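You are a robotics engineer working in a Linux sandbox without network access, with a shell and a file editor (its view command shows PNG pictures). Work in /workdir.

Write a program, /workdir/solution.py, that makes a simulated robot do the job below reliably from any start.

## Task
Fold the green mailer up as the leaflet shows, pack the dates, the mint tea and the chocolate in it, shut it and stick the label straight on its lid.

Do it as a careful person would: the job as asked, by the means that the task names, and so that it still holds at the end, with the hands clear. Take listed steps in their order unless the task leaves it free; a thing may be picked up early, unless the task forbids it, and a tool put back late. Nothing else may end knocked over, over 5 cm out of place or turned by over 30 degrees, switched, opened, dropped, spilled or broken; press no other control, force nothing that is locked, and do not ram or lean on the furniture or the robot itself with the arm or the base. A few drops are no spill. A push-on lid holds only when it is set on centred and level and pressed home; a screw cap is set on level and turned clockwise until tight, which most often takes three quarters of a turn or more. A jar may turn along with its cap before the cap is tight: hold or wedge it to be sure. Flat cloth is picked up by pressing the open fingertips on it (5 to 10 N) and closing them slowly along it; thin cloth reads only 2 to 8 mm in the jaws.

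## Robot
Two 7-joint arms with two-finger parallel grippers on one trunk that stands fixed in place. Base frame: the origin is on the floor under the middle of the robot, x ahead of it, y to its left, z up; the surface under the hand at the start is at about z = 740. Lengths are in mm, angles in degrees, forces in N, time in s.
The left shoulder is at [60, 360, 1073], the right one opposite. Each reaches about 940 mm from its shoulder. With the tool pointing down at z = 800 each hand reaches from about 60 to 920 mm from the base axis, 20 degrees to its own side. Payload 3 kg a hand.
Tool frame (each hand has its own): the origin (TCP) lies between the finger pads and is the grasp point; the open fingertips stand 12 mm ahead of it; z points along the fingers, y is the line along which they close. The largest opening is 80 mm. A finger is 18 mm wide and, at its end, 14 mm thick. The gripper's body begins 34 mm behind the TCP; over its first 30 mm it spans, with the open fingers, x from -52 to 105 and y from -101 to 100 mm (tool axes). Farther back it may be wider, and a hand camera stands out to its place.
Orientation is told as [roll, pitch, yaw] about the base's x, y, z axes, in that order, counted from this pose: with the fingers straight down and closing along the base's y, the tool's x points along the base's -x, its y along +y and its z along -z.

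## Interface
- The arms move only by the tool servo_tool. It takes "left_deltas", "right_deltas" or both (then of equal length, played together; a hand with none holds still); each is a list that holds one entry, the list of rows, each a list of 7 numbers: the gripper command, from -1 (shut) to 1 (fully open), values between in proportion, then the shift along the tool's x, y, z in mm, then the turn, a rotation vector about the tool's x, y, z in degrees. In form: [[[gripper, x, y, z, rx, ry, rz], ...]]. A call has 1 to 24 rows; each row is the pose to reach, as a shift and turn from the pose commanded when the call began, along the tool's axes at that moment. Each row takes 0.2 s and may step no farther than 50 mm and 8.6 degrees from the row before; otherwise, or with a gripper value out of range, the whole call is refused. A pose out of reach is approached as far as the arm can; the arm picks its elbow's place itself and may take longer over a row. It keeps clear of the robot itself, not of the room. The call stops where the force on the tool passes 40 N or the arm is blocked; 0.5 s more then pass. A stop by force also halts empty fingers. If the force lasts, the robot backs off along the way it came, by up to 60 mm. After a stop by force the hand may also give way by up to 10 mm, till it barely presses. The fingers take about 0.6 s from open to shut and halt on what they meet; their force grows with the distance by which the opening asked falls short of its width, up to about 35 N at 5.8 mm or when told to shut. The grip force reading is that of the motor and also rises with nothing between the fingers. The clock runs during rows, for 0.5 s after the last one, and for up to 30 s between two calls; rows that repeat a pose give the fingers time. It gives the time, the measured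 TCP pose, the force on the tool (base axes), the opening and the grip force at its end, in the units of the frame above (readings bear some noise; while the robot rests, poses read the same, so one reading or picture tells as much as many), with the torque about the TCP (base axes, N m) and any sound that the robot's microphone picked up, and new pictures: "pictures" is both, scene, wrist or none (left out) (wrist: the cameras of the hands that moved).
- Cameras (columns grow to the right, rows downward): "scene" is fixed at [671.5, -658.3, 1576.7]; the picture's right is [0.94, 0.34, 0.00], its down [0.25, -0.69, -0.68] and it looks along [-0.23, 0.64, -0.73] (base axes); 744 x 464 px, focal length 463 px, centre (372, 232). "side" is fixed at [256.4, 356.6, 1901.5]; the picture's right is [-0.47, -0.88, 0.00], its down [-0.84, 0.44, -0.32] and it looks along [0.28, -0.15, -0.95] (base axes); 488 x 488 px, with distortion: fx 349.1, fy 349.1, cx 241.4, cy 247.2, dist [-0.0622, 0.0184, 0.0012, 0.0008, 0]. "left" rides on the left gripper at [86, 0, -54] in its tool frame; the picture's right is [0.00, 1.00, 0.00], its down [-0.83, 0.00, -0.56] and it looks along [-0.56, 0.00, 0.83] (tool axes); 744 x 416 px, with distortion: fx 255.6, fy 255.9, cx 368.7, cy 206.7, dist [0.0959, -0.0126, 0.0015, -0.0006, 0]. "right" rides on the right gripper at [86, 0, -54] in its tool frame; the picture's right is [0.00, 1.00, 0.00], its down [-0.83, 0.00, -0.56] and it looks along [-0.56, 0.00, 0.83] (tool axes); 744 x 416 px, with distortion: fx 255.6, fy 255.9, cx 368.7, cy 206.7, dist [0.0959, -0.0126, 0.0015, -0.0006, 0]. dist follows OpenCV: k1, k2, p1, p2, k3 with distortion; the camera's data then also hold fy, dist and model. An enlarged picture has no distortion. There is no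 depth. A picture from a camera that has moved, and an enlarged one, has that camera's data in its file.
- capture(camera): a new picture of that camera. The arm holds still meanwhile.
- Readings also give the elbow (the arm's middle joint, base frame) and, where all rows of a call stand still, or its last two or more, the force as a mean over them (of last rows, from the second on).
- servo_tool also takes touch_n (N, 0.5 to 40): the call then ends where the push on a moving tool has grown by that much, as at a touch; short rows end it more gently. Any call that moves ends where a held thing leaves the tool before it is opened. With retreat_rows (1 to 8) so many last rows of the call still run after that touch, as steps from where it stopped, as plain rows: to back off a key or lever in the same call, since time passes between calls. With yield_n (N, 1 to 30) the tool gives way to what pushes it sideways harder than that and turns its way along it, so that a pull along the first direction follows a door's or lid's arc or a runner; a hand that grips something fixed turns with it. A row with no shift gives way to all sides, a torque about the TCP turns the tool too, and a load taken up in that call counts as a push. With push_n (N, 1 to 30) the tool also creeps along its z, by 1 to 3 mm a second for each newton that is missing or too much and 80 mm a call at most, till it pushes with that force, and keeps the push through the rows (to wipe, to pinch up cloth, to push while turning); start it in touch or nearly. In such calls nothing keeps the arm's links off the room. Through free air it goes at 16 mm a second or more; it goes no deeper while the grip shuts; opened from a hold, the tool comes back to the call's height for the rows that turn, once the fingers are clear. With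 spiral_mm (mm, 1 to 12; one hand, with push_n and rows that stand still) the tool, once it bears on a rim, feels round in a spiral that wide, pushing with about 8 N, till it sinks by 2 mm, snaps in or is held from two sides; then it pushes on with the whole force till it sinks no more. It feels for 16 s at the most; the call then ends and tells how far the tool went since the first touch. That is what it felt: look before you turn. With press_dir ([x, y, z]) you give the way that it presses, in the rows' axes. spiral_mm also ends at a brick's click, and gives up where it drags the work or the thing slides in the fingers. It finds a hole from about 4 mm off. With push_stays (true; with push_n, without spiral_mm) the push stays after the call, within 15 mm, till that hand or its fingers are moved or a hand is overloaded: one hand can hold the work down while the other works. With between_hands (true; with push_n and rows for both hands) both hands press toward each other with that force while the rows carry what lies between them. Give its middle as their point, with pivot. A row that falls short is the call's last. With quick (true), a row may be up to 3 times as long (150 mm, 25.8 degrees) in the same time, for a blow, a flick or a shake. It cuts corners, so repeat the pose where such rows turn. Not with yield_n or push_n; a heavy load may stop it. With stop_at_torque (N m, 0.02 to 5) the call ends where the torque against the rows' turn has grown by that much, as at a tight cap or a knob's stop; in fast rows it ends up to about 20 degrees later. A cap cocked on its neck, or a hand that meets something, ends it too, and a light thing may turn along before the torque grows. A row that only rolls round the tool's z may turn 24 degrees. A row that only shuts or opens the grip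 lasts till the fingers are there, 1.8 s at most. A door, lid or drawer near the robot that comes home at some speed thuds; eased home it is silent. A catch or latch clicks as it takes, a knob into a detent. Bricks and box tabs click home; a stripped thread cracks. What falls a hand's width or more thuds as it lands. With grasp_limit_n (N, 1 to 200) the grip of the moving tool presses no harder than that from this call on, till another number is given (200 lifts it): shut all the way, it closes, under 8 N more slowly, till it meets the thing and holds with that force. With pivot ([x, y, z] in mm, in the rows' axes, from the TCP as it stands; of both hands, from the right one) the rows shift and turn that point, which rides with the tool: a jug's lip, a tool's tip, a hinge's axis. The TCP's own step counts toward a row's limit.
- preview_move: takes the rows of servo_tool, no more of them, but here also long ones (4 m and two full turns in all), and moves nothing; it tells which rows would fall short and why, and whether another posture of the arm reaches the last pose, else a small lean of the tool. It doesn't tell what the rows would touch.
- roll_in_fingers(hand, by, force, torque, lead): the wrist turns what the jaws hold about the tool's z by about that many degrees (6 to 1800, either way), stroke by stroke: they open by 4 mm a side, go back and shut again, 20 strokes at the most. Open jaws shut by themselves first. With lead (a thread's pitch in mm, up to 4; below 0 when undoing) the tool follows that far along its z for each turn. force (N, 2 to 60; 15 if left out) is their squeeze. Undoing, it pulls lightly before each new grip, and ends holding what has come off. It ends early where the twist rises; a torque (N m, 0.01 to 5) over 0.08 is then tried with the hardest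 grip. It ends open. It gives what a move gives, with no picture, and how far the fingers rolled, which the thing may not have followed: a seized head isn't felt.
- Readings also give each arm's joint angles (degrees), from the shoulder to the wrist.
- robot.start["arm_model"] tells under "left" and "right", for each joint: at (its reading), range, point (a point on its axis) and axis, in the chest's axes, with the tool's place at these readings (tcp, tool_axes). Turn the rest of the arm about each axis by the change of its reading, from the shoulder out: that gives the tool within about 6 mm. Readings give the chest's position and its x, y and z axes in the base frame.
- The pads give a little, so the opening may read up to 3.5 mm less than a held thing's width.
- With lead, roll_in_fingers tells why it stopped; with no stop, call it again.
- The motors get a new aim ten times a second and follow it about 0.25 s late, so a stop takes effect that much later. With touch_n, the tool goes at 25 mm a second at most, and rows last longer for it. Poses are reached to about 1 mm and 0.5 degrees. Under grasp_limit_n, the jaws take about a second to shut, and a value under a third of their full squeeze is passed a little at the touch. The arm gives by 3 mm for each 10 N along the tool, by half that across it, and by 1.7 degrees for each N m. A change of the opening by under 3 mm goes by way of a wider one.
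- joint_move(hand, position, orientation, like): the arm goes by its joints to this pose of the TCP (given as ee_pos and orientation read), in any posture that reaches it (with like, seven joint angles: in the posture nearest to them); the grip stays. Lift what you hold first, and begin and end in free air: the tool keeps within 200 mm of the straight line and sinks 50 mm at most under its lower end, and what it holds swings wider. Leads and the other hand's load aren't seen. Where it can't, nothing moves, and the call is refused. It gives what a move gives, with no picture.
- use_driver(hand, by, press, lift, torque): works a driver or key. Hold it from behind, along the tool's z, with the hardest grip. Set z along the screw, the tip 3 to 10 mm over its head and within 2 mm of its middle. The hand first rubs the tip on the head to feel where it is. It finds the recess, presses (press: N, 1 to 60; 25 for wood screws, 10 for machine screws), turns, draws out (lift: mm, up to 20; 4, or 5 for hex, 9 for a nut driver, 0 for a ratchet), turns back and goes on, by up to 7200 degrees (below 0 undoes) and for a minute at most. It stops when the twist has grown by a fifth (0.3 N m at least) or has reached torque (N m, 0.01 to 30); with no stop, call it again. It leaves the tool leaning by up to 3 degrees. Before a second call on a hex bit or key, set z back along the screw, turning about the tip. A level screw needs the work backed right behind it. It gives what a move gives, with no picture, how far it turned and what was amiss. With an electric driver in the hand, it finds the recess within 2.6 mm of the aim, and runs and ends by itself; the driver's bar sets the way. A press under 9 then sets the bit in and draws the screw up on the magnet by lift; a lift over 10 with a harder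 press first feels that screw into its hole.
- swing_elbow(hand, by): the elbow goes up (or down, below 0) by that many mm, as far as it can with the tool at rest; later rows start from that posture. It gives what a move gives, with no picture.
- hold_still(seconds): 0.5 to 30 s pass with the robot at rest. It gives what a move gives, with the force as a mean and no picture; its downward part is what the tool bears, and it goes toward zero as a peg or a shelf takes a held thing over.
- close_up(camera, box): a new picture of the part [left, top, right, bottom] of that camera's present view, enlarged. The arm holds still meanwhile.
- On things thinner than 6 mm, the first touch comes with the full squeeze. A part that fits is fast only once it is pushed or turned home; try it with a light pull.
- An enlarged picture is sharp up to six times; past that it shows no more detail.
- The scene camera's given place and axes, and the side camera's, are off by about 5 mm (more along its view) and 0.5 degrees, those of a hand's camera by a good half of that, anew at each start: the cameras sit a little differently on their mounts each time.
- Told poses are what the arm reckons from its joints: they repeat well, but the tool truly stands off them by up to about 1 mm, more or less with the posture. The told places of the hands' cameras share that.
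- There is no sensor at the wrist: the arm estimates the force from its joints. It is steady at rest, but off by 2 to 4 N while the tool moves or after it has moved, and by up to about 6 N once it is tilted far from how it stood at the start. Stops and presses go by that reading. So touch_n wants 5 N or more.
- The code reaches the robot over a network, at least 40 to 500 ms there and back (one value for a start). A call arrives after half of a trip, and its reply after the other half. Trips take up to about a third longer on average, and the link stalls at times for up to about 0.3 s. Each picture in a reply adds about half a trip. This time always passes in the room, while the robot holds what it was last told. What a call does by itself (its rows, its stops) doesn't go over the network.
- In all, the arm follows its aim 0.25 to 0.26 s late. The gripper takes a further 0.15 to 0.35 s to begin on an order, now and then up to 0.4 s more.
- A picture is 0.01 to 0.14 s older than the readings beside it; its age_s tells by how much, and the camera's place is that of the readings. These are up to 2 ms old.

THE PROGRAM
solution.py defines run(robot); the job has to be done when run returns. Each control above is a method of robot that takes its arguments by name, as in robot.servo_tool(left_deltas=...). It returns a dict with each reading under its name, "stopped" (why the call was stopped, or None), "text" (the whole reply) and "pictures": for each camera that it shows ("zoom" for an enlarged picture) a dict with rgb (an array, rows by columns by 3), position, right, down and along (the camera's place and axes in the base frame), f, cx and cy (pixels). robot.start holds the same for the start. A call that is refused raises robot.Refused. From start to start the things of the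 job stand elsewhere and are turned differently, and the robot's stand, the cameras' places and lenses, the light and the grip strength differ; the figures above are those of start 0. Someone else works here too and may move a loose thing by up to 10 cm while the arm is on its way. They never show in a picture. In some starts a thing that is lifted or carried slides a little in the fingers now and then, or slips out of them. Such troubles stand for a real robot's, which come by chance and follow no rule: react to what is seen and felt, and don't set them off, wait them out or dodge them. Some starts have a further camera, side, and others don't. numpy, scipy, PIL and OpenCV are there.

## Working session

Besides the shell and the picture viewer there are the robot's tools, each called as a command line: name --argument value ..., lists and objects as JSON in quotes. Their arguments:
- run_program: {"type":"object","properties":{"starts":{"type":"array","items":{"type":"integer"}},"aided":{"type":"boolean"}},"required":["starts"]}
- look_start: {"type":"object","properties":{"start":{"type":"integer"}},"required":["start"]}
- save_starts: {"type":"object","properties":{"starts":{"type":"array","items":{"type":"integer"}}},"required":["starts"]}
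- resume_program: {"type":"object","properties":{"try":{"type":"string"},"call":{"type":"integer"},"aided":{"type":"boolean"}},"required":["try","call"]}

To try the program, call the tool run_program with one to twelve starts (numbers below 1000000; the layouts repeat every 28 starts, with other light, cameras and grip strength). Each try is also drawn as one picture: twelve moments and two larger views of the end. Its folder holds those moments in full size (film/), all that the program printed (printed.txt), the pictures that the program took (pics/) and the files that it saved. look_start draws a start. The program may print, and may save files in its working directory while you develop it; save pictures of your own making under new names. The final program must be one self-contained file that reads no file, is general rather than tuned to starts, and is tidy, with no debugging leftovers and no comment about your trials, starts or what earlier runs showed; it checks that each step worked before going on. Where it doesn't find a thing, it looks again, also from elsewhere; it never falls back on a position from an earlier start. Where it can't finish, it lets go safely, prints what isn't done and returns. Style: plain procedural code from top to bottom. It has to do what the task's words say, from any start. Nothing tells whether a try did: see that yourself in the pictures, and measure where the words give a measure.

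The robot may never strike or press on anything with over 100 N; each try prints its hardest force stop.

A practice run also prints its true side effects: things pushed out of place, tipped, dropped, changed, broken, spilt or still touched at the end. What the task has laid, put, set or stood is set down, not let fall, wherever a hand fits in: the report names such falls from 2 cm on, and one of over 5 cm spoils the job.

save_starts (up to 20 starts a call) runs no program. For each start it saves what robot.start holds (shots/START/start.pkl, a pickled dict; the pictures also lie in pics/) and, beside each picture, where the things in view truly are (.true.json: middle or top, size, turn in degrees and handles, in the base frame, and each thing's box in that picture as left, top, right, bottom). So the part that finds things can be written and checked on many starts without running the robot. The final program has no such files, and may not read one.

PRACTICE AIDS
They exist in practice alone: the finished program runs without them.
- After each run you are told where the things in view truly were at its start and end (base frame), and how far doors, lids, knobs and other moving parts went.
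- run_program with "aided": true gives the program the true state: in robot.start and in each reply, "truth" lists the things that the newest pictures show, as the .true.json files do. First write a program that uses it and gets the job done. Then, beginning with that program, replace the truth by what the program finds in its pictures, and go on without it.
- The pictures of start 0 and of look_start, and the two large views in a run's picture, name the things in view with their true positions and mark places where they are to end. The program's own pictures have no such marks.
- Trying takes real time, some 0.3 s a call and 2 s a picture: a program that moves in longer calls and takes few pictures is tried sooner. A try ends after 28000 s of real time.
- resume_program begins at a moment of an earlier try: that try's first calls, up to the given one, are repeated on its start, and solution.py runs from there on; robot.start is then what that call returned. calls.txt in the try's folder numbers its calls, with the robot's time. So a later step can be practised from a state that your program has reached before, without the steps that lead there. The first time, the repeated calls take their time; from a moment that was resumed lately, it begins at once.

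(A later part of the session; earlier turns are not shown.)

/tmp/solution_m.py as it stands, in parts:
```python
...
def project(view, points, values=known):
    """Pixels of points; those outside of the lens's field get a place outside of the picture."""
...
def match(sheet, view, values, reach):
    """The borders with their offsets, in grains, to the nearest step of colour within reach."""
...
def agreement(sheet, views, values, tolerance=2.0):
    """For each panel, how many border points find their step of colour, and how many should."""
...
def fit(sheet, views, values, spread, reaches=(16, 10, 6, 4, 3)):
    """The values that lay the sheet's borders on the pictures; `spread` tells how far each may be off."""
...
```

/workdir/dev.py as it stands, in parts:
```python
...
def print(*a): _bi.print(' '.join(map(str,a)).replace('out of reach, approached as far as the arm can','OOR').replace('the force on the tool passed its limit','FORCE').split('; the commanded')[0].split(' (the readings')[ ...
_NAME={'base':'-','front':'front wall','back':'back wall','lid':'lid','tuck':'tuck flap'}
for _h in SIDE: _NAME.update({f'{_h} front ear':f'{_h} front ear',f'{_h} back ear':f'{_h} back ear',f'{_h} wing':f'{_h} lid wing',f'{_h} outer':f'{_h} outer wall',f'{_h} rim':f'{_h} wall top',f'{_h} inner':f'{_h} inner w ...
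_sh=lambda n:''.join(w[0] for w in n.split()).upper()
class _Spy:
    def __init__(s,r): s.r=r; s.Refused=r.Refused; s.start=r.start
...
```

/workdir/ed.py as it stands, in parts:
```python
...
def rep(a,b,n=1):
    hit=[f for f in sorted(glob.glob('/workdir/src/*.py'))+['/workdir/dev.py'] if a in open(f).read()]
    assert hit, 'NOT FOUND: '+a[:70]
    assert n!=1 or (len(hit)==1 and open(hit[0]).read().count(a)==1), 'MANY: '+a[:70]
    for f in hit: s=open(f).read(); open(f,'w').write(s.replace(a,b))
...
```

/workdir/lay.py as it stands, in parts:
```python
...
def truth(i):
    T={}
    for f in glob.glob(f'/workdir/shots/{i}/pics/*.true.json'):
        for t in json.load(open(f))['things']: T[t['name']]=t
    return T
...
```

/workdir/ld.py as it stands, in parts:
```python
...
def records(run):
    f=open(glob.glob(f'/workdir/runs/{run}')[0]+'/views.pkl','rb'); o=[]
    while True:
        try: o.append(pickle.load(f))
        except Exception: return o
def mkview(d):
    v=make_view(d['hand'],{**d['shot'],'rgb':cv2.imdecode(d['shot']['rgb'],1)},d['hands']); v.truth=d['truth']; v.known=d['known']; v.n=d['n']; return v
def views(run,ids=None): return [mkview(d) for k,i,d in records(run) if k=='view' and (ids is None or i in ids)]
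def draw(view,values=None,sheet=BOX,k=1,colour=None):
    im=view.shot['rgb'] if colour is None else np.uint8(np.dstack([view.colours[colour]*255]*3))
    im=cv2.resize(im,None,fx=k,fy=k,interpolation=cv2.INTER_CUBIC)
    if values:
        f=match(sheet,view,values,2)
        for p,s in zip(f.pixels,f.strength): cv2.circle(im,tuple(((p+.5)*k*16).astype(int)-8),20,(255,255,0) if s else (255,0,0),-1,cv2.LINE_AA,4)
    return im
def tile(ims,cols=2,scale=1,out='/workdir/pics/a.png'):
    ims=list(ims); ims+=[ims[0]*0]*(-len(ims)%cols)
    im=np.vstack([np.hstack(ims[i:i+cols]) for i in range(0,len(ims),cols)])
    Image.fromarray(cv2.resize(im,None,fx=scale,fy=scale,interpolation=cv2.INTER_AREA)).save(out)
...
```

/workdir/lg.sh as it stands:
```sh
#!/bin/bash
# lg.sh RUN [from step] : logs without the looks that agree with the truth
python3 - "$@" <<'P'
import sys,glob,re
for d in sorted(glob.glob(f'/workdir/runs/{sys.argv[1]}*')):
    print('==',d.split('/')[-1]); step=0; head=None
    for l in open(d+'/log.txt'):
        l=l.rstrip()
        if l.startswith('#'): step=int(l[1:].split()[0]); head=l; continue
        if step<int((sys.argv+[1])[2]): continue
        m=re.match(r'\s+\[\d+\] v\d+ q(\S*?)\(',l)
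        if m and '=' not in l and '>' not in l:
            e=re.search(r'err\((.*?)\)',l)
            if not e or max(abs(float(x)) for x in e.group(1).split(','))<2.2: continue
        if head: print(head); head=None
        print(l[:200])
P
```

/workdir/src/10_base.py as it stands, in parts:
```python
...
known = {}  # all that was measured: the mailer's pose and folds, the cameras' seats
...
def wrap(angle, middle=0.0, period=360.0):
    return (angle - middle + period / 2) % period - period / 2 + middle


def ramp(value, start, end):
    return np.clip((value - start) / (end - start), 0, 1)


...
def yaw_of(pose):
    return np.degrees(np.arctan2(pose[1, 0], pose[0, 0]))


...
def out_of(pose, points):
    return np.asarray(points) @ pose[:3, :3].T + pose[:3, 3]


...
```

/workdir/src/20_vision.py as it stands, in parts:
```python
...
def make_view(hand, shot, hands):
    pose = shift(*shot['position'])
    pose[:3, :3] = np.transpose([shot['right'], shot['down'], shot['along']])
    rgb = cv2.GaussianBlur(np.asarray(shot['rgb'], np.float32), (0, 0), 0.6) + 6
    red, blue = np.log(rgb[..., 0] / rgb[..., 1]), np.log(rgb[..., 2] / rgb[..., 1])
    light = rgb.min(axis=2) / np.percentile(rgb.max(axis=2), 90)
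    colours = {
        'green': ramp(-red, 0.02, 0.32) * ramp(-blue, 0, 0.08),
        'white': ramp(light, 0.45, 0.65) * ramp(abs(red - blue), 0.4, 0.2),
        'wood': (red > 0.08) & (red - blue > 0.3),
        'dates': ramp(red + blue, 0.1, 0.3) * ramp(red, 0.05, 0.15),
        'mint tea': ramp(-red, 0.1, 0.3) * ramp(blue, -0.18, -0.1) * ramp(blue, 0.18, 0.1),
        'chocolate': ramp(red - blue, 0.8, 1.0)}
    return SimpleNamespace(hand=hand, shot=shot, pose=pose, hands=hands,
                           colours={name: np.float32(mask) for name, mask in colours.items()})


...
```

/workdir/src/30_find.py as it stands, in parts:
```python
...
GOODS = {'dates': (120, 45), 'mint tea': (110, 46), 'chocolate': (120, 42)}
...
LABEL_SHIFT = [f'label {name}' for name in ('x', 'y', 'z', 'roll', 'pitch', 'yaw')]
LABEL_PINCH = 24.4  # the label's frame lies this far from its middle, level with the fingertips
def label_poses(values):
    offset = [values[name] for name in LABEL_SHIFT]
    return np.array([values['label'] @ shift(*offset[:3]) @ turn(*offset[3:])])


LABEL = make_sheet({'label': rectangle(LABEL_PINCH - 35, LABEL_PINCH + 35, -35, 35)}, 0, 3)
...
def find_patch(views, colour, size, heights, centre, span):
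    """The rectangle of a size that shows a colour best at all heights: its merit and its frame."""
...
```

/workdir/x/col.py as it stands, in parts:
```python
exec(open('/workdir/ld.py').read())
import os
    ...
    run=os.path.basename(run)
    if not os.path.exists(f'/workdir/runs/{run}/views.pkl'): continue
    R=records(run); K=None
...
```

```bash
cd /workdir && cat ed.py && python3 - <<'E'
from ed import *
rep("""    light = rgb.min(axis=2) / np.percentile(rgb.max(axis=2), 90)
""","""    light = rgb.min(axis=2) / np.percentile(rgb.min(axis=2), 99.8)
    wood = (red > 0.08) & (red - blue > 0.3)
""")
rep("""        'white': ramp(light, 0.45, 0.65) * ramp(abs(red - blue), 0.4, 0.2),
        'wood': (red > 0.08) & (red - blue > 0.3),
        'dates': ramp(red + blue, 0.1, 0.3) * ramp(red, 0.05, 0.15),
        'mint tea': ramp(-red, 0.1, 0.3) * ramp(blue, -0.18, -0.1) * ramp(blue, 0.18, 0.1),
        'chocolate': ramp(red - blue, 0.8, 1.0)}""","""        'white': ramp(light, 0.4, 0.9) * ramp(abs(red - blue), 0.4, 0.15),
        'wood': wood,
        'dates': ramp(red + blue, 0.08, 0.22) * ramp(red, 0.03, 0.1) * ramp(blue, -0.2, -0.1),
        'mint tea': ramp(-red, 0.06, 0.2) * ramp(blue, -0.18, -0.1) * ramp(blue, 0.18, 0.1),
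        'chocolate': ramp(red - np.median(np.r_[red[wood], 0.2]), 0.06, 0.13) * ramp(red - blue, 0.4, 0.55)}""")
E
cat > t_col.py <<'E'
exec(open('/workdir/ld.py').read())
import os
res={}
for run in sorted(glob.glob('/workdir/runs/'+sys.argv[1])):
    run=os.path.basename(run)
    if not os.path.exists(f'/workdir/runs/{run}/views.pkl'): continue
    R=records(run); cnt={}
    for k,i,d in R:
        if k!='view' or d['hand']!='left' or not 16<=d['step']<=18: continue
        v=mkview(d); known.update(d['known']); n=list(GOODS)[d['step']-16]; t=v.truth.get(n)
        if not t or t['centre'][2]>800: continue
        if np.linalg.norm(v.hands['left'][0][:2,3]-t['centre'][:2])>60: continue
        cnt[n]=cnt.get(n,0)+1
        if cnt[n]>4: continue
        box=np.hypot(t['centre'][0]-known['x'],t['centre'][1]-known['y'])<60
        fl=3+16*(d['step']-16) if box else 9
        m,f=find_patch([v],n,GOODS[n],(fl,fl+16),t['centre'][:2],110 if box else 130)
        e=np.r_[f[:2,3]-t['centre'][:2],wrap(yaw_of(f)-t['yaw'],0,180)]
        res.setdefault((n,box),[]).append((round(m,2),run,i,e.round(1).tolist()))
        for o in GOODS:
            t2=v.truth.get(o)
            if o!=n and (not t2 or np.linalg.norm(np.subtract(t2['centre'][:2],t['centre'][:2]))>260):
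                m,f=find_patch([v],o,GOODS[o],(fl,fl+16),t['centre'][:2],130); res.setdefault(('FALSE '+o,box),[]).append((round(-m,2),run,i,[0,0,0]))
for k,o in sorted(res.items()):
    o.sort(); print(k,len(o),'merit',np.percentile([a[0] for a in o],[0,10,50]).round(2),o[0][1:3],'maxerr',np.abs([a[3] for a in o]).max(0))
E
time python3 t_col.py '07[02]*'
```

```text
import glob
def rep(a,b,n=1):
    hit=[f for f in sorted(glob.glob('/workdir/src/*.py'))+['/workdir/dev.py'] if a in open(f).read()]
    assert hit, 'NOT FOUND: '+a[:70]
    assert n!=1 or (len(hit)==1 and open(hit[0]).read().count(a)==1), 'MANY: '+a[:70]
    for f in hit: s=open(f).read(); open(f,'w').write(s.replace(a,b))
def fn(name,text):
    """replace a top-level function of src"""
    import re
    for f in sorted(glob.glob('/workdir/src/*.py')):
        s=open(f).read(); m=re.search(r'^def '+name+r'\(.*?(?=^\n\n\S|\Z)',s,re.S|re.M)
        if m:
            new=text.strip('\n')+'\n' if text.strip() else ''
            open(f,'w').write((s[:m.start()]+new+s[m.end():]+('\n' if m.end()==len(s) else '')).replace('\n\n\n\n\n','\n\n\n').replace('\n\n\n\n','\n\n\n')); return
    raise Exception('no '+name)
('FALSE chocolate', np.True_) 16 merit [ 0. -0. -0.] ('072_start0', 112) maxerr [0 0 0]
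('FALSE dates', np.False_) 34 merit [-0.01  0.   -0.  ] ('072_start6', 98) maxerr [0 0 0]
('FALSE mint tea', np.False_) 18 merit [-0.07 -0.02 -0.  ] ('072_start9', 112) maxerr [0 0 0]
('FALSE mint tea', np.True_) 8 merit [-0.01 -0.01 -0.  ] ('072_start18', 88) maxerr [0 0 0]
('chocolate', np.False_) 18 merit [0.94 0.94 0.95] ('072_start0', 120) maxerr [1.3 1.3 1. ]
('chocolate', np.True_) 7 merit [0.94 0.94 0.94] ('072_start14', 106) maxerr [2.2 2.2 1. ]
('dates', np.False_) 20 merit [0.84 0.85 0.88] ('072_start18', 85) maxerr [1.3 2.6 2. ]
('dates', np.True_) 8 merit [0.81 0.83 0.91] ('072_start21', 100) maxerr [1.1 2.2 1. ]
('mint tea', np.False_) 16 merit [0.89 0.9  0.94] ('072_start14', 97) maxerr [2.6 2.6 1. ]
('mint tea', np.True_) 8 merit [0.86 0.87 0.9 ] ('072_start9', 111) maxerr [1.1 1.1 1. ]
real	1m6.732s
user	1m6.691s
sys	0m0.208s
```

```bash
cd /workdir && cat > t_lb.py <<'E'
exec(open('/workdir/ld.py').read())
import os
ims=[]
for run in sorted(glob.glob('/workdir/runs/'+sys.argv[1])):
    run=os.path.basename(run); R=records(run); V={i:d for k,i,d in R if k=='view'}; o=[]
    for k,i,d in [r for r in R if r[0]=='label'][:4]:
        vs=[mkview(V[j]) for j in d['ids']]; known.update(d['known']); t=vs[-1].truth.get('label')
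        values = {**known, 'label': d['frame'], **dict.fromkeys(LABEL_SHIFT, 0.0)}
        values = fit(LABEL, vs, values, dict(zip(LABEL_SHIFT, d['spread'])), (24, 16, 10, 6, 4, 3))
        h,c=agreement(LABEL,vs,values,3); P=label_poses(values)[0]; f=match(LABEL,vs[0],values,4)
        e=t and np.r_[out_of(P,(LABEL_PINCH,0,0))[:2]-t['centre'][:2],yaw_of(P)-t['yaw']-90].round(1).tolist()
        o.append(f'{h[0]:.0f}/{c[0]:.0f} b{f.offset[f.strength>0].mean():.1f} {e}'.replace(', ',','))
        if len(o)==3:
            p=project(vs[0],P[:3,3]+0,values).astype(int); s=np.s_[max(0,2*p[1]-150):max(0,2*p[1]-150)+300,2*p[0]-150:2*p[0]+150]
            ims+=[draw(vs[0],values,LABEL,2)[s],draw(vs[0],None,LABEL,2,'white')[s]]
    if o: print(run[2:].replace('_start',':'),*o,sep=' | ')
tile(ims,6,.7)
E
python3 t_lb.py '07[02]*'
```

```text
0:2 | 88/92 b0.6 [-0.0,0.3,-0.6] | 177/184 b0.6 [-0.1,-0.3,-0.3] | 74/80 b0.5 [0.7,-1.0,-3.4] | 184/184 b0.5 [-0.9,-0.6,-0.5]
0:20 | 88/92 b0.5 [-0.3,0.9,-0.0] | 175/184 b0.5 [-0.5,0.6,0.2] | 80/81 b0.4 [-0.3,-0.7,-5.1] | 184/184 b0.4 [-0.5,0.4,-0.3]
0:24 | 88/92 b0.7 [-0.6,0.1,-0.5] | 176/184 b0.5 [-0.8,0.0,-0.3] | 76/81 b0.7 [-1.5,-1.5,-2.9] | 184/184 b0.4 [-0.9,-1.2,-0.4]
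2:14 | 86/92 b1.1 [-0.4,1.1,-0.0] | 174/184 b0.9 [0.1,-0.5,0.0] | 79/81 b0.8 [-1.1,0.5,-0.6] | 184/184 b0.5 [-0.5,-0.9,-0.4]
2:18 | 88/92 b0.5 [0.5,0.4,-0.5] | 176/184 b0.5 [0.2,0.3,-0.4] | 74/80 b0.4 [0.4,-0.4,-5.0] | 184/184 b0.9 [-0.8,-0.2,-0.2]
2:21 | 87/92 b1.0 [-0.3,-1.2,-0.7] | 87/92 b1.0 [-0.5,-0.9,-0.5] | 87/92 b1.0 [-0.7,-1.1,-0.6] | 86/92 b1.2 [-0.7,-1.3,-0.6]
2:3 | 88/92 b0.5 [-0.0,0.4,-0.2] | 175/184 b0.4 [-0.3,0.2,-0.1] | 80/81 b0.4 [0.0,-0.7,-4.3] | 184/184 b0.8 [0.1,-1.1,-0.3]
2:6 | 88/92 b0.6 [0.4,0.3,0.2] | 175/184 b0.5 [0.3,0.1,0.1] | 76/80 b0.5 [-1.3,-1.4,-2.4] | 184/184 b0.6 [-0.2,1.6,0.2]
2:9 | 88/92 b0.7 [-0.5,0.9,0.4] | 174/184 b0.6 [-0.6,0.5,0.6] | 80/81 b0.2 [0.1,2.4,-5.7] | 184/184 b0.5 [-1.0,0.4,-0.5]
```

View /workdir/pics/a.png

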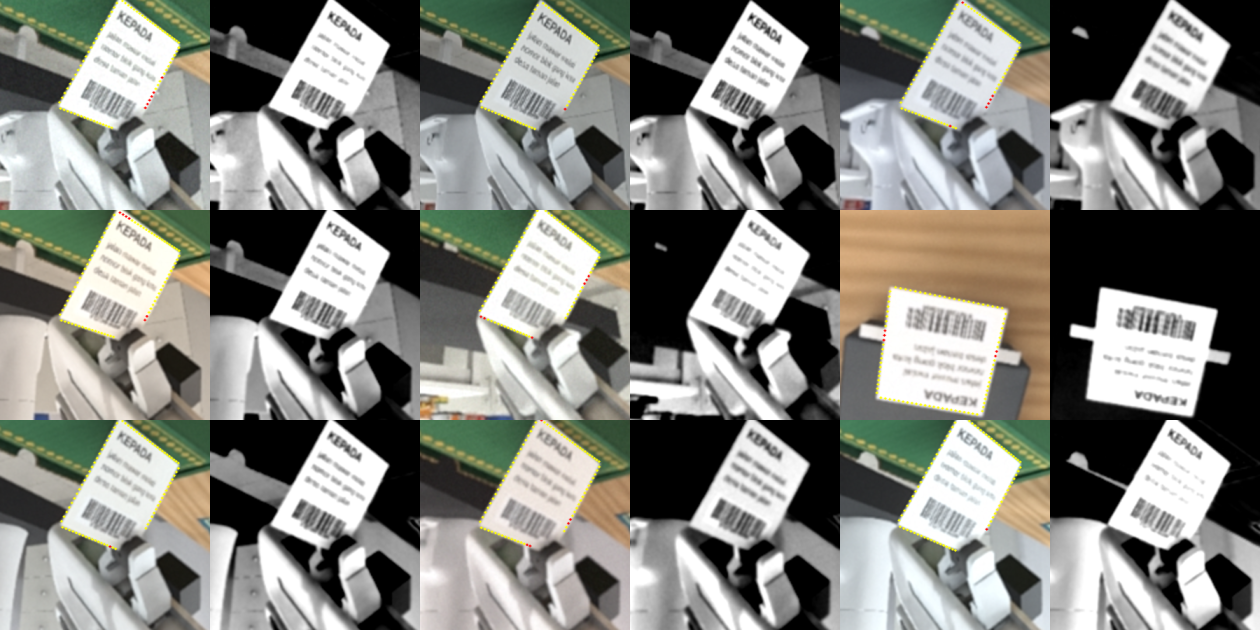

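```bash
cd /workdir && cat > x/a.py <<'E'
exec(open('/workdir/ld.py').read())
import os
for run in sorted(glob.glob('/workdir/runs/07[02]*')):
    run=os.path.basename(run); R=records(run)
    known.update(next(d['known'] for k,i,d in R if k=='view' and d['step']>0))
    high=[mkview(d) for k,i,d in R if k=='view' and i<4]; T={}
    for v in high: T.update(v.truth)
    o=[]
    for n in GOODS:
        m,f=find_patch(high,n,GOODS[n],(9,25),(550,200),500); o.append(f"{m:.2f}/{np.linalg.norm(f[:2,3]-T[n]['centre'][:2]):.0f}")
    m,f=find_patch(high,'white',(70,70),[75],(550,-300),400); o.append(f"{m:.2f}/{np.linalg.norm(f[:2,3]-T['label']['centre'][:2]):.0f}")
    print(run,*o)
E
python3 x/a.py; cat tf.py; ./lg.sh 072_start7 | sed -n '/^#6/,/^#10/p'; ./lg.sh 072_start12 | sed -n '/^#3/,/^Setback/p'
```

```text
070_start12 0.81/1 0.87/2 0.85/3 0.73/5
070_start2 0.73/3 0.86/3 0.88/3 0.79/1
070_start20 0.68/0 0.87/3 0.88/2 0.80/1
070_start24 0.69/4 0.82/4 0.86/3 0.80/1
070_start7 0.71/2 0.86/1 0.86/3 0.79/1
070_start8 0.70/2 0.82/4 0.84/5 0.81/1
072_start0 0.77/1 0.82/2 0.85/2 0.73/1
072_start1 0.70/2 0.81/3 0.87/2 0.79/2
072_start12 0.82/1 0.88/2 0.85/3 0.73/1
072_start14 0.71/3 0.82/1 0.87/0 0.75/1
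072_start18 0.68/4 0.81/4 0.89/1 0.77/2
072_start21 0.65/6 0.81/4 0.90/3 0.75/3
072_start3 0.66/1 0.82/2 0.88/4 0.78/1
072_start6 0.67/7 0.79/1 0.86/1 0.81/2
072_start7 0.71/2 0.85/1 0.86/3 0.79/1
072_start9 0.68/3 0.83/2 0.86/2 0.79/0
"""tf.py RUN step [hand] [keys]: per call, the hand's tip/force and chosen true folds"""
import json,sys,glob,numpy as np
from scipy.spatial.transform import Rotation as R
AB=lambda n:''.join(w[0] for w in n.replace('green mailer','').split()).upper()
hand=sys.argv[3]; keys=sys.argv[4].split(','); only=sys.argv[5] if len(sys.argv)>5 else ''; nmax=int(sys.argv[6]) if len(sys.argv)>6 else 99
for d in sorted(glob.glob(f'/workdir/runs/{sys.argv[1]}')):
    print('==',d.split('/')[-1]); k=0; M=None
    for l in open(d+'/trace.jsonl'):
        r=json.loads(l); t=r.get('truth') or []; t=t['things'] if isinstance(t,dict) else t
        M=next((x for x in t if x['name']=='green mailer'),M)
        if r['step']!=int(sys.argv[2]) or not r['where'] or only not in r['where'][-1] or k>=nmax: continue
        k+=1; T={AB(x['name']):x['now'] for x in t if 'now' in x}; Z=R.from_euler('z',M['yaw']+90,degrees=True).inv(); o=[]
        for h in hand.split(','):
            p=np.array(r[h+'_ee_pos'])+R.from_euler('xyz',r[h+'_orientation'],degrees=True).apply([0,0,-12]); p=Z.apply(p-[*M['centre'][:2],740])
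            o.append('(%.0f,%.0f,%.0f)'%tuple(p)+'g%.0f'%r[h+'_grip_width']+' F(%.0f,%.0f,%.0f)'%tuple(Z.apply(r[h+'_contact_force'])))
        print(r['n'],r['where'][-1].split(':')[1],*o,*[f'{a}={T[a]:.0f}' for a in keys if a in T],r.get('heard') or '',*(['box',M['centre'][:2],M['yaw']+90,M['tilt']] if 'box' in keys else []))
#6 [110] t=234 folding the left ears
  [113] v39 q.87(293) (460,37,-1) err(4.4,-0.4,-0.1)
  [121] v41 q.98(260) (463,36,-1) err(2.8,-0.6,-0.0)
  [138] v45 q.98(163) (464,37,-1) err(1.9,-0.5,0.6) LFE=86/85 LBE=87/87
  T B=78 LFE=85 LBE=87
#7 [139] t=295 rolling the left wall in
  [153] v47 q.97(248) (465,37,-1) err(2.0,-0.9,-0.3) B=78/77 LO=35 LI=4/1
  [159] v49 q.97(241) (465,38,-1) err(2.2,-0.5,-0.1) B=89/88
  T B=87 LFE=89 LBE=90 LO=90 LR=70 LI=106 RBE=-9
#8 [176] t=379 changing hands
  [184] v54 q.97(309) (463,38,-1) err(1.4,-1.6,0.4) LI=90/106
  T F=81
#9 [185] t=392 folding the right ears
  [189] v56 q.98(205) (462,39,-1) err(0.4,-1.1,0.5) LI=90/106
  [193] v58 q.81(137 L LO) (471,40,-3) err(9.7,-0.8,-2.9) B=-0 F=85/87 LI=90/106
  [201] v60 q.99(241) (452,110,-7) err(0.7,-0.9,-0.4) LI=90/105
  [211] v62 q.94(111) (453,111,-7) err(0.1,-0.0,0.1) LO=90/85 LI=90/78
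  [218] v64 q.96(167) (453,111,-7) err(0.2,-0.3,-0.1) LO=90/85 LI=90/78 RFE=86 RBE=87
  T F=86 LO=85 LR=55 LI=78 RFE=147 RBE=148
#10 [219] t=462 rolling the right wall in
#3 [56] t=109 folding the back wall
  [64] v25 q.97(257) (559,-14,-7) err(0.9,-1.4,-0.4) tilt7 B=8 F=64/66
  [72] v27 q.86(349) (532,-99,-8) err(-0.7,-1.1,0.1) tilt13 F=48 LFE=5/0
  [75] v29 q.86(263) (531,-99,-8) err(-2.1,-0.9,0.4) tilt13 LFE=7/0
  [94] v33 q.98(225) (529,-98,-8) err(-0.7,-0.1,0.5) B=87 LBE=-15/-12 RBE=-17/-12
  T B=88 LBE=-12 RBE=-12
#4 [95] t=207 folding the front wall
  [104] v35 q.98(301) (536,-98,-7) err(0.1,0.7,-0.2) F=84 LFE=-1/-1 RFE=-1/-1
  T F=85
#6 [113] t=247 folding the left ears
  [116] v39 q.89(296) (539,-99,-7) err(4.8,-1.4,-0.4)
  [134] v43 q.77(65 B) (544,-103,-8) err(3.3,-3.0,-0.1)
  [141] v45 q.86(122 B) (544,-102,-8) err(2.2,-2.3,-0.1) LFE=85/85 LBE=89/89
  T B=77 LFE=85 LBE=89
#7 [142] t=311 rolling the left wall in
  [156] v47 q.87(189) (544,-102,-8) err(1.0,-3.5,0.2) B=78/77 LO=35 LI=4/1
  [162] v49 q.87(188) (544,-102,-8) err(1.0,-2.9,0.4) B=89/88
Setback in rolling the left wall in: the tab did not stay in its slot
```

```bash
cd /workdir && for r in runs/072*; do echo -n "$(basename $r): "; grep -h "heard\|^#7\|^#10\|^#11 \|^#8 " $r/log.txt | sed 's/heard\[[0-9]*\]//; s/t=.*//; s/ \+/ /g' | tr '\n' ' ' | cut -c1-250; echo; done; python3 tf.py '072_start7' 7 left FW,BW,LOW,LWT,LIW '' 14;  python3 tf.py '072_start12' 7 left FW,BW,LOW,LWT,LIW '' 200 | sed -n 16,36p
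```

```text
072_start0: #7 [202]   ['roll_side_wall:1109'] click #8 [237]  #10 [280]   ['roll_side_wall:1109'] click #11 [309]  

072_start1: #7 [141]   ['roll_side_wall:1109'] click #8 [177]  #10 [219]   ['roll_side_wall:1109'] click #11 [248]  

072_start12: #7 [142]  

072_start14: #7 [146]   ['roll_side_wall:1109'] click #8 [184]  #10 [227]   ['roll_side_wall:1109'] click #11 [259]  

072_start18: #7 [139]   ['roll_side_wall:1109'] click #8 [174]  #10 [216]   ['roll_side_wall:1109'] click #11 [247]  

072_start21: #7 [157]   ['roll_side_wall:1109'] click #8 [194]  #10 [236]   ['roll_side_wall:1109'] click #11 [268]  

072_start3: #7 [172]   ['roll_side_wall:1109'] click #8 [209]  #10 [252]   ['squeeze_side_wall:1082'] click #11 [284]  

072_start6: #7 [146]   ['roll_side_wall:1109'] click #8 [181]  #10 [225]   ['roll_side_wall:1109'] click #11 [254]  

072_start7: #7 [139]  #8 [176]  #10 [219]   ['squeeze_side_wall:1082'] click #11 [251]  

072_start9: #7 [179]   ['roll_side_wall:1109'] click #8 [214]  #10 [257]   ['roll_side_wall:1109'] click #11 [289]  

== 072_start7
140 1017 (8,185,70)g80 F(-1,1,-4) FW=77 BW=78 LOW=0 LWT=-0 LIW=0 
141 1018 (12,185,70)g80 F(-1,1,-4) FW=72 BW=78 LOW=0 LWT=-0 LIW=0 
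142 1019 (-28,270,35)g1 F(-2,-0,-3) FW=72 BW=78 LOW=0 LWT=-0 LIW=0 
143 1020 (-27,245,31)g2 F(-0,5,-4) FW=73 BW=78 LOW=1 LWT=-0 LIW=0 
144 1021 (-26,239,43)g1 F(-2,1,-5) FW=85 BW=77 LOW=14 LWT=8 LIW=7 
145 218 (-26,239,43)g1 F(-1,1,-5) FW=86 BW=77 LOW=15 LWT=8 LIW=7 
146 218 (-26,239,43)g1 F(-1,1,-5) FW=86 BW=77 LOW=15 LWT=8 LIW=7 
147 224 (-27,239,43)g1 F(-1,1,-5) FW=86 BW=77 LOW=15 LWT=8 LIW=7 
148 1023 (-29,136,124)g1 F(-1,2,-4) FW=86 BW=77 LOW=74 LWT=7 LIW=6 
149 236 (-29,135,124)g1 F(-1,2,-3) FW=86 BW=77 LOW=74 LWT=7 LIW=6 
150 1025 (-27,258,82)g1 F(-1,1,-4) FW=86 BW=77 LOW=37 LWT=1 LIW=1 
151 740 (-17,279,170)g80 F(-2,0,-1) FW=86 BW=77 LIW=1 
154 1039 (110,132,112)g2 F(1,2,-3) FW=86 BW=78 LWT=1 LIW=1 
155 1040 (60,133,117)g2 F(1,1,-3) FW=87 BW=93 LOW=36 LWT=1 LIW=1 
159 1041 (80,187,176)g1 F(-1,2,1) FW=86 BW=88 LIW=1 
160 740 (-19,277,169)g80 F(1,0,2) FW=86 BW=88 LIW=1 
163 1063 (-18,285,75)g80 F(-1,0,2) FW=86 BW=88 LWT=1 LIW=1 
164 1064 (-18,156,131)g80 F(0,1,2) FW=86 BW=87 LOW=82 LWT=11 LIW=12 
165 1065 (-18,101,67)g80 F(0,2,2) FW=86 BW=87 LOW=90 LWT=86 LIW=20 
166 1078 (-12,96,37)g17 F(-2,-0,4) FW=86 BW=87 LOW=90 LWT=81 LIW=88 
167 1081 (-12,98,38)g12 F(-2,2,2) FW=86 BW=87 LOW=90 LWT=70 LIW=107 
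168 1082 (-11,100,38)g10 F(-1,6,3) FW=86 BW=87 LOW=90 LWT=69 LIW=110 
169 1108 (-11,100,38)g10 F(-6,8,16) FW=86 BW=87 LOW=90 LWT=69 LIW=110 
170 1109 (-10,99,32)g10 F(-5,9,21) FW=86 BW=87 LOW=90 LWT=69 LIW=110 
171 1110 (-10,99,32)g40 F(-6,8,21) FW=86 BW=87 LOW=90 LWT=70 LIW=109 
172 1111 (-1,94,81)g3 F(-3,-1,4) FW=86 LOW=44 LWT=50 LIW=69 
173 1112 (-1,96,81)g3 F(-3,-1,5) FW=86 LOW=43 LWT=51 LIW=69 
174 1113 (-1,95,80)g3 F(-5,-1,12) FW=86 LOW=44 LWT=50 LIW=70 
175 740 (-20,198,166)g80 F(1,2,1) FW=86 BW=87 LWT=50 LIW=65 
178 753 (-20,198,166)g80 F(1,2,1) FW=86 BW=87 LWT=50 LIW=65 
179 758 (-20,198,166)g80 F(1,2,1) FW=86 BW=87 LWT=50 LIW=65 
180 740 (-21,197,170)g80 F(1,2,0) FW=86 BW=87 LWT=50 LIW=64 
181 753 (-21,197,170)g80 F(0,1,1) FW=81 BW=86 LWT=50 LIW=64 
182 758 (-20,196,170)g80 F(0,1,1) FW=81 LOW=42 LWT=50 LIW=64 
183 740 (-20,196,169)g80 F(-0,2,1) LOW=42 LWT=50 LIW=64 
```

```bash
cd /workdir && for s in 7 0 1 14 6 9; do python3 tf.py 072_start$s 7 left FW,BW,LOW,LWT,LIW,LFE,LBE | grep -E '==| (1078|1081|1082|1108|1109) '; done; python3 tf.py 072_start7 7 left FW,BW,LOW,LWT,LIW | tail -6; python3 tf.py 072_start12 7 left LFE,LBE,box | grep -E ' (1078|1081|1082|1108|1109) ' | head -5;  for s in 3 7 18; do python3 tf.py 072_start$s 10 right FW,BW,ROW,RWT,RIW | grep -E '==| (1078|1081|1082|1108|1109) '; done
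```

```text
== 072_start7
163 1078 (-10,97,37)g18 F(0,-3,1) FW=86 BW=87 LOW=89 LWT=85 LIW=82 LFE=89 LBE=89 
164 1081 (-10,98,39)g12 F(-0,4,-5) FW=86 BW=87 LOW=90 LWT=70 LIW=106 LFE=89 LBE=89 
165 1082 (-10,99,38)g10 F(-2,6,0) FW=86 BW=87 LOW=90 LWT=69 LIW=110 LFE=90 LBE=90 
166 1108 (-10,100,38)g10 F(-9,9,18) FW=86 BW=87 LOW=90 LWT=69 LIW=110 LFE=90 LBE=90 
167 1109 (-9,100,32)g10 F(-2,9,18) FW=86 BW=87 LOW=90 LWT=69 LIW=110 LFE=90 LBE=90 
== 072_start0
226 1078 (-12,100,37)g9 F(-2,9,3) FW=86 BW=87 LOW=90 LWT=70 LIW=110 LFE=90 LBE=90 
227 1108 (-14,101,37)g9 F(-5,9,18) FW=86 BW=87 LOW=90 LWT=70 LIW=110 LFE=90 LBE=90 
228 1109 (-12,101,29)g10 F(-4,11,24) FW=86 BW=87 LOW=90 LWT=90 LIW=90 LFE=90 LBE=90 click
== 072_start1
166 1078 (-12,100,38)g9 F(-3,5,3) FW=86 BW=86 LOW=90 LWT=70 LIW=110 LFE=90 LBE=90 
167 1108 (-12,100,38)g9 F(-6,8,19) FW=86 BW=86 LOW=90 LWT=70 LIW=110 LFE=90 LBE=90 
168 1109 (-11,99,30)g10 F(-4,7,22) FW=86 BW=86 LOW=90 LWT=90 LIW=90 LFE=90 LBE=90 click
== 072_start14
171 1078 (-12,97,38)g18 F(1,-2,2) FW=87 BW=87 LOW=89 LWT=87 LIW=80 LFE=89 LBE=89 
172 1081 (-12,100,39)g12 F(0,4,-0) FW=87 BW=87 LOW=90 LWT=70 LIW=107 LFE=90 LBE=90 
173 1082 (-11,101,38)g9 F(2,5,4) FW=86 BW=87 LOW=90 LWT=70 LIW=110 LFE=90 LBE=90 
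174 1108 (-11,101,38)g9 F(-3,7,15) FW=86 BW=87 LOW=90 LWT=70 LIW=110 LFE=90 LBE=90 
175 1109 (-12,100,29)g10 F(-4,11,23) FW=86 BW=87 LOW=90 LWT=90 LIW=90 LFE=90 LBE=90 click
== 072_start6
170 1078 (-13,100,38)g9 F(-0,4,4) FW=86 BW=86 LOW=90 LWT=70 LIW=110 LFE=90 LBE=90 
171 1108 (-13,100,38)g9 F(-4,6,19) FW=86 BW=86 LOW=90 LWT=70 LIW=110 LFE=90 LBE=90 
172 1109 (-12,100,30)g10 F(-2,7,22) FW=86 BW=86 LOW=90 LWT=90 LIW=90 LFE=90 LBE=90 click
== 072_start9
203 1078 (-13,100,38)g9 F(-2,4,6) FW=86 BW=86 LOW=90 LWT=69 LIW=111 LFE=90 LBE=90 
204 1108 (-13,100,38)g9 F(-5,6,21) FW=86 BW=86 LOW=90 LWT=69 LIW=111 LFE=90 LBE=90 
205 1109 (-12,100,30)g9 F(-4,7,21) FW=86 BW=86 LOW=90 LWT=91 LIW=90 LFE=90 LBE=90 click
167 1109 (-9,100,32)g10 F(-2,9,18) FW=86 BW=87 LOW=90 LWT=69 LIW=110 
168 1110 (-9,100,32)g40 F(0,1,-0) FW=86 BW=87 LOW=90 LWT=70 LIW=107 
169 1111 (-0,97,82)g3 F(-1,1,-0) FW=86 LOW=90 LWT=70 LIW=107 
170 1112 (1,98,81)g3 F(-1,0,-0) FW=86 LOW=90 LWT=70 LIW=107 
171 1113 (2,97,78)g3 F(-4,0,12) FW=86 LOW=90 LWT=70 LIW=106 
172 740 (-19,200,166)g80 F(-0,-1,-1) FW=86 BW=87 LWT=70 
166 1078 (-12,96,37)g17 F(-2,-0,4) LFE=90 LBE=90  box [544.0, -98.0] -8.0 0
167 1081 (-12,98,38)g12 F(-2,2,2) LFE=90 LBE=90  box [544.0, -98.0] -8.0 0
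168 1082 (-11,100,38)g10 F(-1,6,3) LFE=90 LBE=90  box [544.0, -99.0] -8.0 0
169 1108 (-11,100,38)g10 F(-6,8,16) LFE=90 LBE=90  box [544.0, -99.0] -8.0 0
170 1109 (-10,99,32)g10 F(-5,9,21) LFE=90 LBE=90  box [544.0, -99.0] -8.0 0
== 072_start3
271 1078 (-11,-96,39)g18 F(-1,5,2) FW=87 ROW=89 RWT=86 RIW=81 
272 1081 (-11,-98,40)g11 F(-0,2,-2) FW=87 ROW=90 RWT=70 RIW=110 
273 1082 (-13,-100,39)g9 F(1,-3,2) FW=86 ROW=90 RWT=80 RIW=100 click
274 1108 (-13,-100,39)g9 F(-3,-7,18) FW=86 ROW=90 RWT=80 RIW=100 
275 1109 (-12,-99,30)g10 F(-3,-8,22) FW=86 ROW=90 RWT=90 RIW=90 
== 072_start7
238 1078 (-11,-97,38)g16 F(-3,1,4) FW=86 ROW=90 RWT=79 RIW=90 
239 1081 (-11,-100,38)g11 F(-0,-3,-1) FW=86 ROW=90 RWT=70 RIW=110 
240 1082 (-11,-100,38)g9 F(-0,-7,1) FW=86 ROW=90 RWT=80 RIW=100 click
241 1108 (-11,-100,38)g9 F(-3,-9,17) FW=86 ROW=90 RWT=80 RIW=100 
242 1109 (-10,-100,30)g10 F(-2,-8,21) FW=86 ROW=90 RWT=90 RIW=90 
== 072_start18
236 1078 (-12,-100,39)g9 F(1,-1,5) FW=86 ROW=90 RWT=69 RIW=111 
237 1108 (-12,-100,39)g9 F(-3,-3,18) FW=86 ROW=90 RWT=69 RIW=111 
238 1109 (-12,-100,30)g9 F(-1,-3,20) FW=86 ROW=90 RWT=90 RIW=90 click
```

```bash
cd /workdir && sed "s/{T\[a\]:.0f}/{T[a]:.1f}/; s/g%.0f'%r\[h+'_grip_width'\]/g%.1f\/%.0f'%(r[h+'_grip_width'],r[h+'_grasp_force'])/" tf.py > x/tf1.py; python3 x/tf1.py '072*' 7 left LOW,LWT,LIW,LFE,LBE | grep -E '==| (1108|1109) ' | cut -c1-120 | awk '/==/{n=0} n++<3';  python3 x/tf1.py '072*' 10 right ROW,RWT,RIW | grep -E ' (1108) ' | cut -c1-120
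```

```text
== 072_start0
227 1108 (-14,101,37)g9.0/35 F(-5,9,18) LOW=90.3 LWT=69.8 LIW=110.2 LFE=90.0 LBE=90.0 
228 1109 (-12,101,29)g9.6/9 F(-4,11,24) LOW=90.3 LWT=90.2 LIW=90.1 LFE=90.0 LBE=90.0 click
== 072_start1
167 1108 (-12,100,38)g8.8/41 F(-6,8,19) LOW=90.3 LWT=70.0 LIW=110.0 LFE=89.9 LBE=89.9 
168 1109 (-11,99,30)g9.5/8 F(-4,7,22) LOW=90.3 LWT=90.1 LIW=90.3 LFE=89.9 LBE=89.9 click
== 072_start12
169 1108 (-11,100,38)g9.9/14 F(-6,8,16) LOW=90.3 LWT=68.8 LIW=109.9 LFE=90.1 LBE=90.1 
170 1109 (-10,99,32)g10.2/8 F(-5,9,21) LOW=90.3 LWT=69.0 LIW=109.6 LFE=90.0 LBE=90.0 
== 072_start14
174 1108 (-11,101,38)g9.1/21 F(-3,7,15) LOW=90.3 LWT=69.9 LIW=110.1 LFE=90.0 LBE=90.0 
175 1109 (-12,100,29)g9.8/8 F(-4,11,23) LOW=90.3 LWT=89.8 LIW=90.1 LFE=90.0 LBE=90.0 click
== 072_start18
164 1108 (-13,99,38)g9.0/42 F(-2,10,22) LOW=90.3 LWT=69.6 LIW=110.4 LFE=89.9 LBE=89.9 
165 1109 (-13,99,30)g9.4/9 F(3,7,19) LOW=90.3 LWT=90.4 LIW=89.9 LFE=90.0 LBE=90.0 click
== 072_start21
184 1108 (-12,99,38)g9.6/16 F(-4,9,19) LOW=90.3 LWT=68.6 LIW=110.4 LFE=90.1 LBE=90.1 
185 1109 (-11,99,30)g9.6/7 F(-2,10,23) LOW=90.3 LWT=90.2 LIW=90.0 LFE=90.0 LBE=90.0 click
== 072_start3
199 1108 (-12,99,37)g9.2/22 F(-5,7,16) LOW=90.3 LWT=71.8 LIW=108.3 LFE=90.0 LBE=90.0 
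200 1109 (-11,99,30)g9.4/7 F(-5,8,23) LOW=90.3 LWT=89.9 LIW=90.4 LFE=90.0 LBE=90.0 click
== 072_start6
171 1108 (-13,100,38)g9.0/40 F(-4,6,19) LOW=90.3 LWT=70.1 LIW=109.9 LFE=89.9 LBE=89.9 
172 1109 (-12,100,30)g9.5/8 F(-2,7,22) LOW=90.3 LWT=90.5 LIW=89.9 LFE=90.0 LBE=90.0 click
== 072_start7
166 1108 (-10,100,38)g9.6/16 F(-9,9,18) LOW=90.3 LWT=68.7 LIW=110.1 LFE=90.1 LBE=90.1 
167 1109 (-9,100,32)g10.0/7 F(-2,9,18) LOW=90.3 LWT=68.8 LIW=110.1 LFE=90.0 LBE=90.0 
== 072_start9
204 1108 (-13,100,38)g9.0/32 F(-5,6,21) LOW=90.3 LWT=69.4 LIW=110.6 LFE=89.9 LBE=89.9 
205 1109 (-12,100,30)g9.4/8 F(-4,7,21) LOW=90.3 LWT=90.6 LIW=89.8 LFE=90.0 LBE=90.0 click
299 1108 (-12,-100,38)g9.0/35 F(-4,-7,18) ROW=90.3 RWT=70.5 RIW=109.6 
238 1108 (-13,-99,38)g8.8/41 F(-6,-5,18) ROW=90.3 RWT=70.1 RIW=109.9 
249 1108 (-10,-100,38)g9.2/21 F(-6,-6,14) ROW=90.3 RWT=69.9 RIW=110.1 
237 1108 (-12,-100,39)g9.0/42 F(-3,-3,18) ROW=90.2 RWT=69.2 RIW=110.8 
258 1108 (-12,-100,38)g9.2/21 F(-5,-4,19) ROW=90.3 RWT=79.4 RIW=100.9 
274 1108 (-13,-100,39)g9.4/22 F(-3,-7,18) ROW=90.3 RWT=80.3 RIW=100.0 
244 1108 (-13,-99,38)g9.0/40 F(-4,-11,23) ROW=90.3 RWT=69.2 RIW=110.8 
241 1108 (-11,-100,38)g9.4/17 F(-3,-9,17) ROW=90.3 RWT=79.9 RIW=100.3 
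279 1108 (-12,-99,38)g9.2/26 F(-2,-11,20) ROW=90.3 RWT=78.3 RIW=101.9 
```

```bash
cd /workdir && python3 tf.py 072_start12 7 left FW,BW,LOW,LWT,LIW,LFE,LBE '' 300 | awk '$1>=205 && $1<=222 || $1>=240 && $1<=250'; python3 tf.py 072_start0 7 left FW,BW,LOW,LWT,LIW,LFE,LBE curl;  cat sc.py
```

```text
205 740 (-19,279,170)g80 F(-0,0,1) FW=87 BW=88 LFE=84 
208 1098 (-11,156,74)g56 F(0,2,1) FW=87 BW=88 LOW=43 LWT=50 LIW=64 LFE=84 LBE=88 
209 1099 (-11,93,66)g56 F(-0,3,0) FW=87 BW=88 LOW=75 LWT=52 LIW=63 LFE=88 LBE=88 
210 1099 (-10,77,61)g56 F(1,6,2) FW=87 BW=88 LOW=90 LWT=52 LIW=63 LFE=89 LBE=89 
211 1078 (-9,82,52)g69 F(-9,-13,28) FW=87 BW=88 LOW=79 LWT=1 LIW=117 LFE=88 LBE=89 
212 1081 (-10,80,47)g67 F(-5,-24,18) FW=87 BW=88 LOW=79 LWT=5 LIW=114 LFE=88 LBE=88 
213 1082 (-9,81,49)g68 F(-9,-18,24) FW=87 BW=88 LOW=80 LWT=0 LIW=119 LFE=89 LBE=90 
214 1081 (-10,79,44)g67 F(-3,-25,10) FW=87 BW=88 LOW=80 LWT=6 LIW=113 LFE=88 LBE=88 
215 1082 (-10,81,48)g67 F(-9,-15,20) FW=87 BW=88 LOW=81 LWT=0 LIW=120 LFE=89 LBE=90 
216 1081 (-9,79,43)g67 F(-3,-22,8) FW=86 BW=88 LOW=79 LWT=9 LIW=110 LFE=88 LBE=88 
217 1082 (-9,81,48)g67 F(-11,-12,21) FW=86 BW=88 LOW=81 LWT=-0 LIW=120 LFE=90 LBE=91 
218 1081 (-9,79,43)g67 F(-3,-23,9) FW=86 BW=88 LOW=80 LWT=9 LIW=110 LFE=88 LBE=88 
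219 1082 (-9,81,48)g67 F(-9,-13,19) FW=86 BW=88 LOW=81 LWT=-0 LIW=120 LFE=90 LBE=91 
221 753 (-11,82,48)g79 F(1,2,0) FW=86 BW=88 LOW=74 LWT=17 LIW=76 LFE=87 LBE=89 
222 758 (-10,95,148)g79 F(0,1,0) FW=86 BW=87 LWT=19 LIW=73 LFE=85 
240 1098 (-11,144,81)g56 F(-1,2,1) FW=88 BW=86 LOW=51 LWT=19 LIW=73 LFE=85 LBE=88 
241 1099 (-11,80,62)g56 F(0,2,1) FW=87 BW=86 LOW=87 LWT=31 LIW=80 LFE=89 LBE=89 
242 1099 (-11,76,60)g57 F(-2,5,2) FW=87 BW=86 LOW=90 LWT=32 LIW=80 LFE=90 LBE=90 
243 1078 (-12,100,38)g52 F(-1,7,2) FW=87 BW=86 LOW=68 LWT=-27 LIW=133 LFE=87 LBE=89 
244 1081 (-12,100,39)g53 F(0,10,2) FW=87 BW=86 LOW=65 LWT=-32 LIW=134 LFE=86 LBE=89 
245 1082 (-12,100,37)g52 F(0,8,2) FW=87 BW=86 LOW=68 LWT=-31 LIW=137 LFE=87 LBE=89 
246 1081 (-12,101,39)g53 F(-0,9,3) FW=87 BW=86 LOW=62 LWT=-35 LIW=136 LFE=86 LBE=89 
247 1082 (-12,100,36)g52 F(0,7,1) FW=87 BW=86 LOW=68 LWT=-32 LIW=138 LFE=87 LBE=89 
248 1081 (-11,101,39)g54 F(1,11,4) FW=87 BW=86 LOW=61 LWT=-37 LIW=137 LFE=86 LBE=89 
249 1082 (-12,100,36)g52 F(2,7,-1) FW=87 BW=86 LOW=68 LWT=-31 LIW=139 LFE=87 LBE=89 
250 1081 (-11,102,39)g54 F(1,10,2) FW=87 BW=86 LOW=61 LWT=-36 LIW=137 LFE=86 LBE=89 
== 072_start0
223 1063 (-17,287,73)g80 F(0,0,0) FW=87 BW=88 LWT=1 LIW=1 
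224 1064 (-21,155,132)g80 F(-1,1,2) FW=86 BW=87 LOW=82 LWT=11 LIW=12 LFE=88 LBE=88 
225 1065 (-19,101,66)g80 F(-0,-0,2) FW=86 BW=87 LOW=90 LWT=86 LIW=20 LFE=89 LBE=89 
"""sc.py RUN n1 n2.. [r=radius mm] [px=size]: scene pictures nearest to calls, cropped round the mailer"""
import sys,glob,json,numpy as np
from PIL import Image,ImageDraw
a=dict(x.split('=') for x in sys.argv[2:] if '=' in x); r=float(a.get('r',300)); px=int(a.get('px',420))
d=sorted(glob.glob(f'/workdir/runs/{sys.argv[1]}*'))[0]; F=sorted(glob.glob(d+'/pics/*scene.png')); TR=[json.loads(l) for l in open(d+'/trace.jsonl')]
C=json.load(open(d+'/scenes.json')) if glob.glob(d+'/scenes.json') else None
ims=[]
for n in [int(x) for x in sys.argv[2:] if '=' not in x]:
    i=int(np.argmin([abs(c-n) for c in C]))-len(C) if C else n; f=F[i]; c=json.load(open(f[:-4]+'.json')) if glob.glob(f[:-4]+'.json') else json.load(open(sorted(glob.glob(d+'/pics/*scene.json'))[0]))
    k=min(TR,key=lambda t:abs(t['n']-(n if C else 9999)))['known']; p=np.array([k['x'],k['y'],830])-c['position']; z=p@c['along']; u,v=c['cx']+c['f']*(p@c['right'])/z,c['cy']+c['f']*(p@c['down'])/z; w=c['f']*r/z
    im=Image.open(f).convert('RGB').resize((px,px),Image.LANCZOS,box=(max(0,u-w),max(0,v-w),min(744,u+w),min(464,v+w))); ImageDraw.Draw(im).text((3,3),str(C[i] if C else n),fill='red'); ims.append(im)
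k=min(len(ims),int(a.get('cols',3))); o=Image.new('RGB',(px*k,px*-(-len(ims)//k))); [o.paste(m,(px*(i%k),px*(i//k))) for i,m in enumerate(ims)]; o.save('/workdir/pics/a.png')
```

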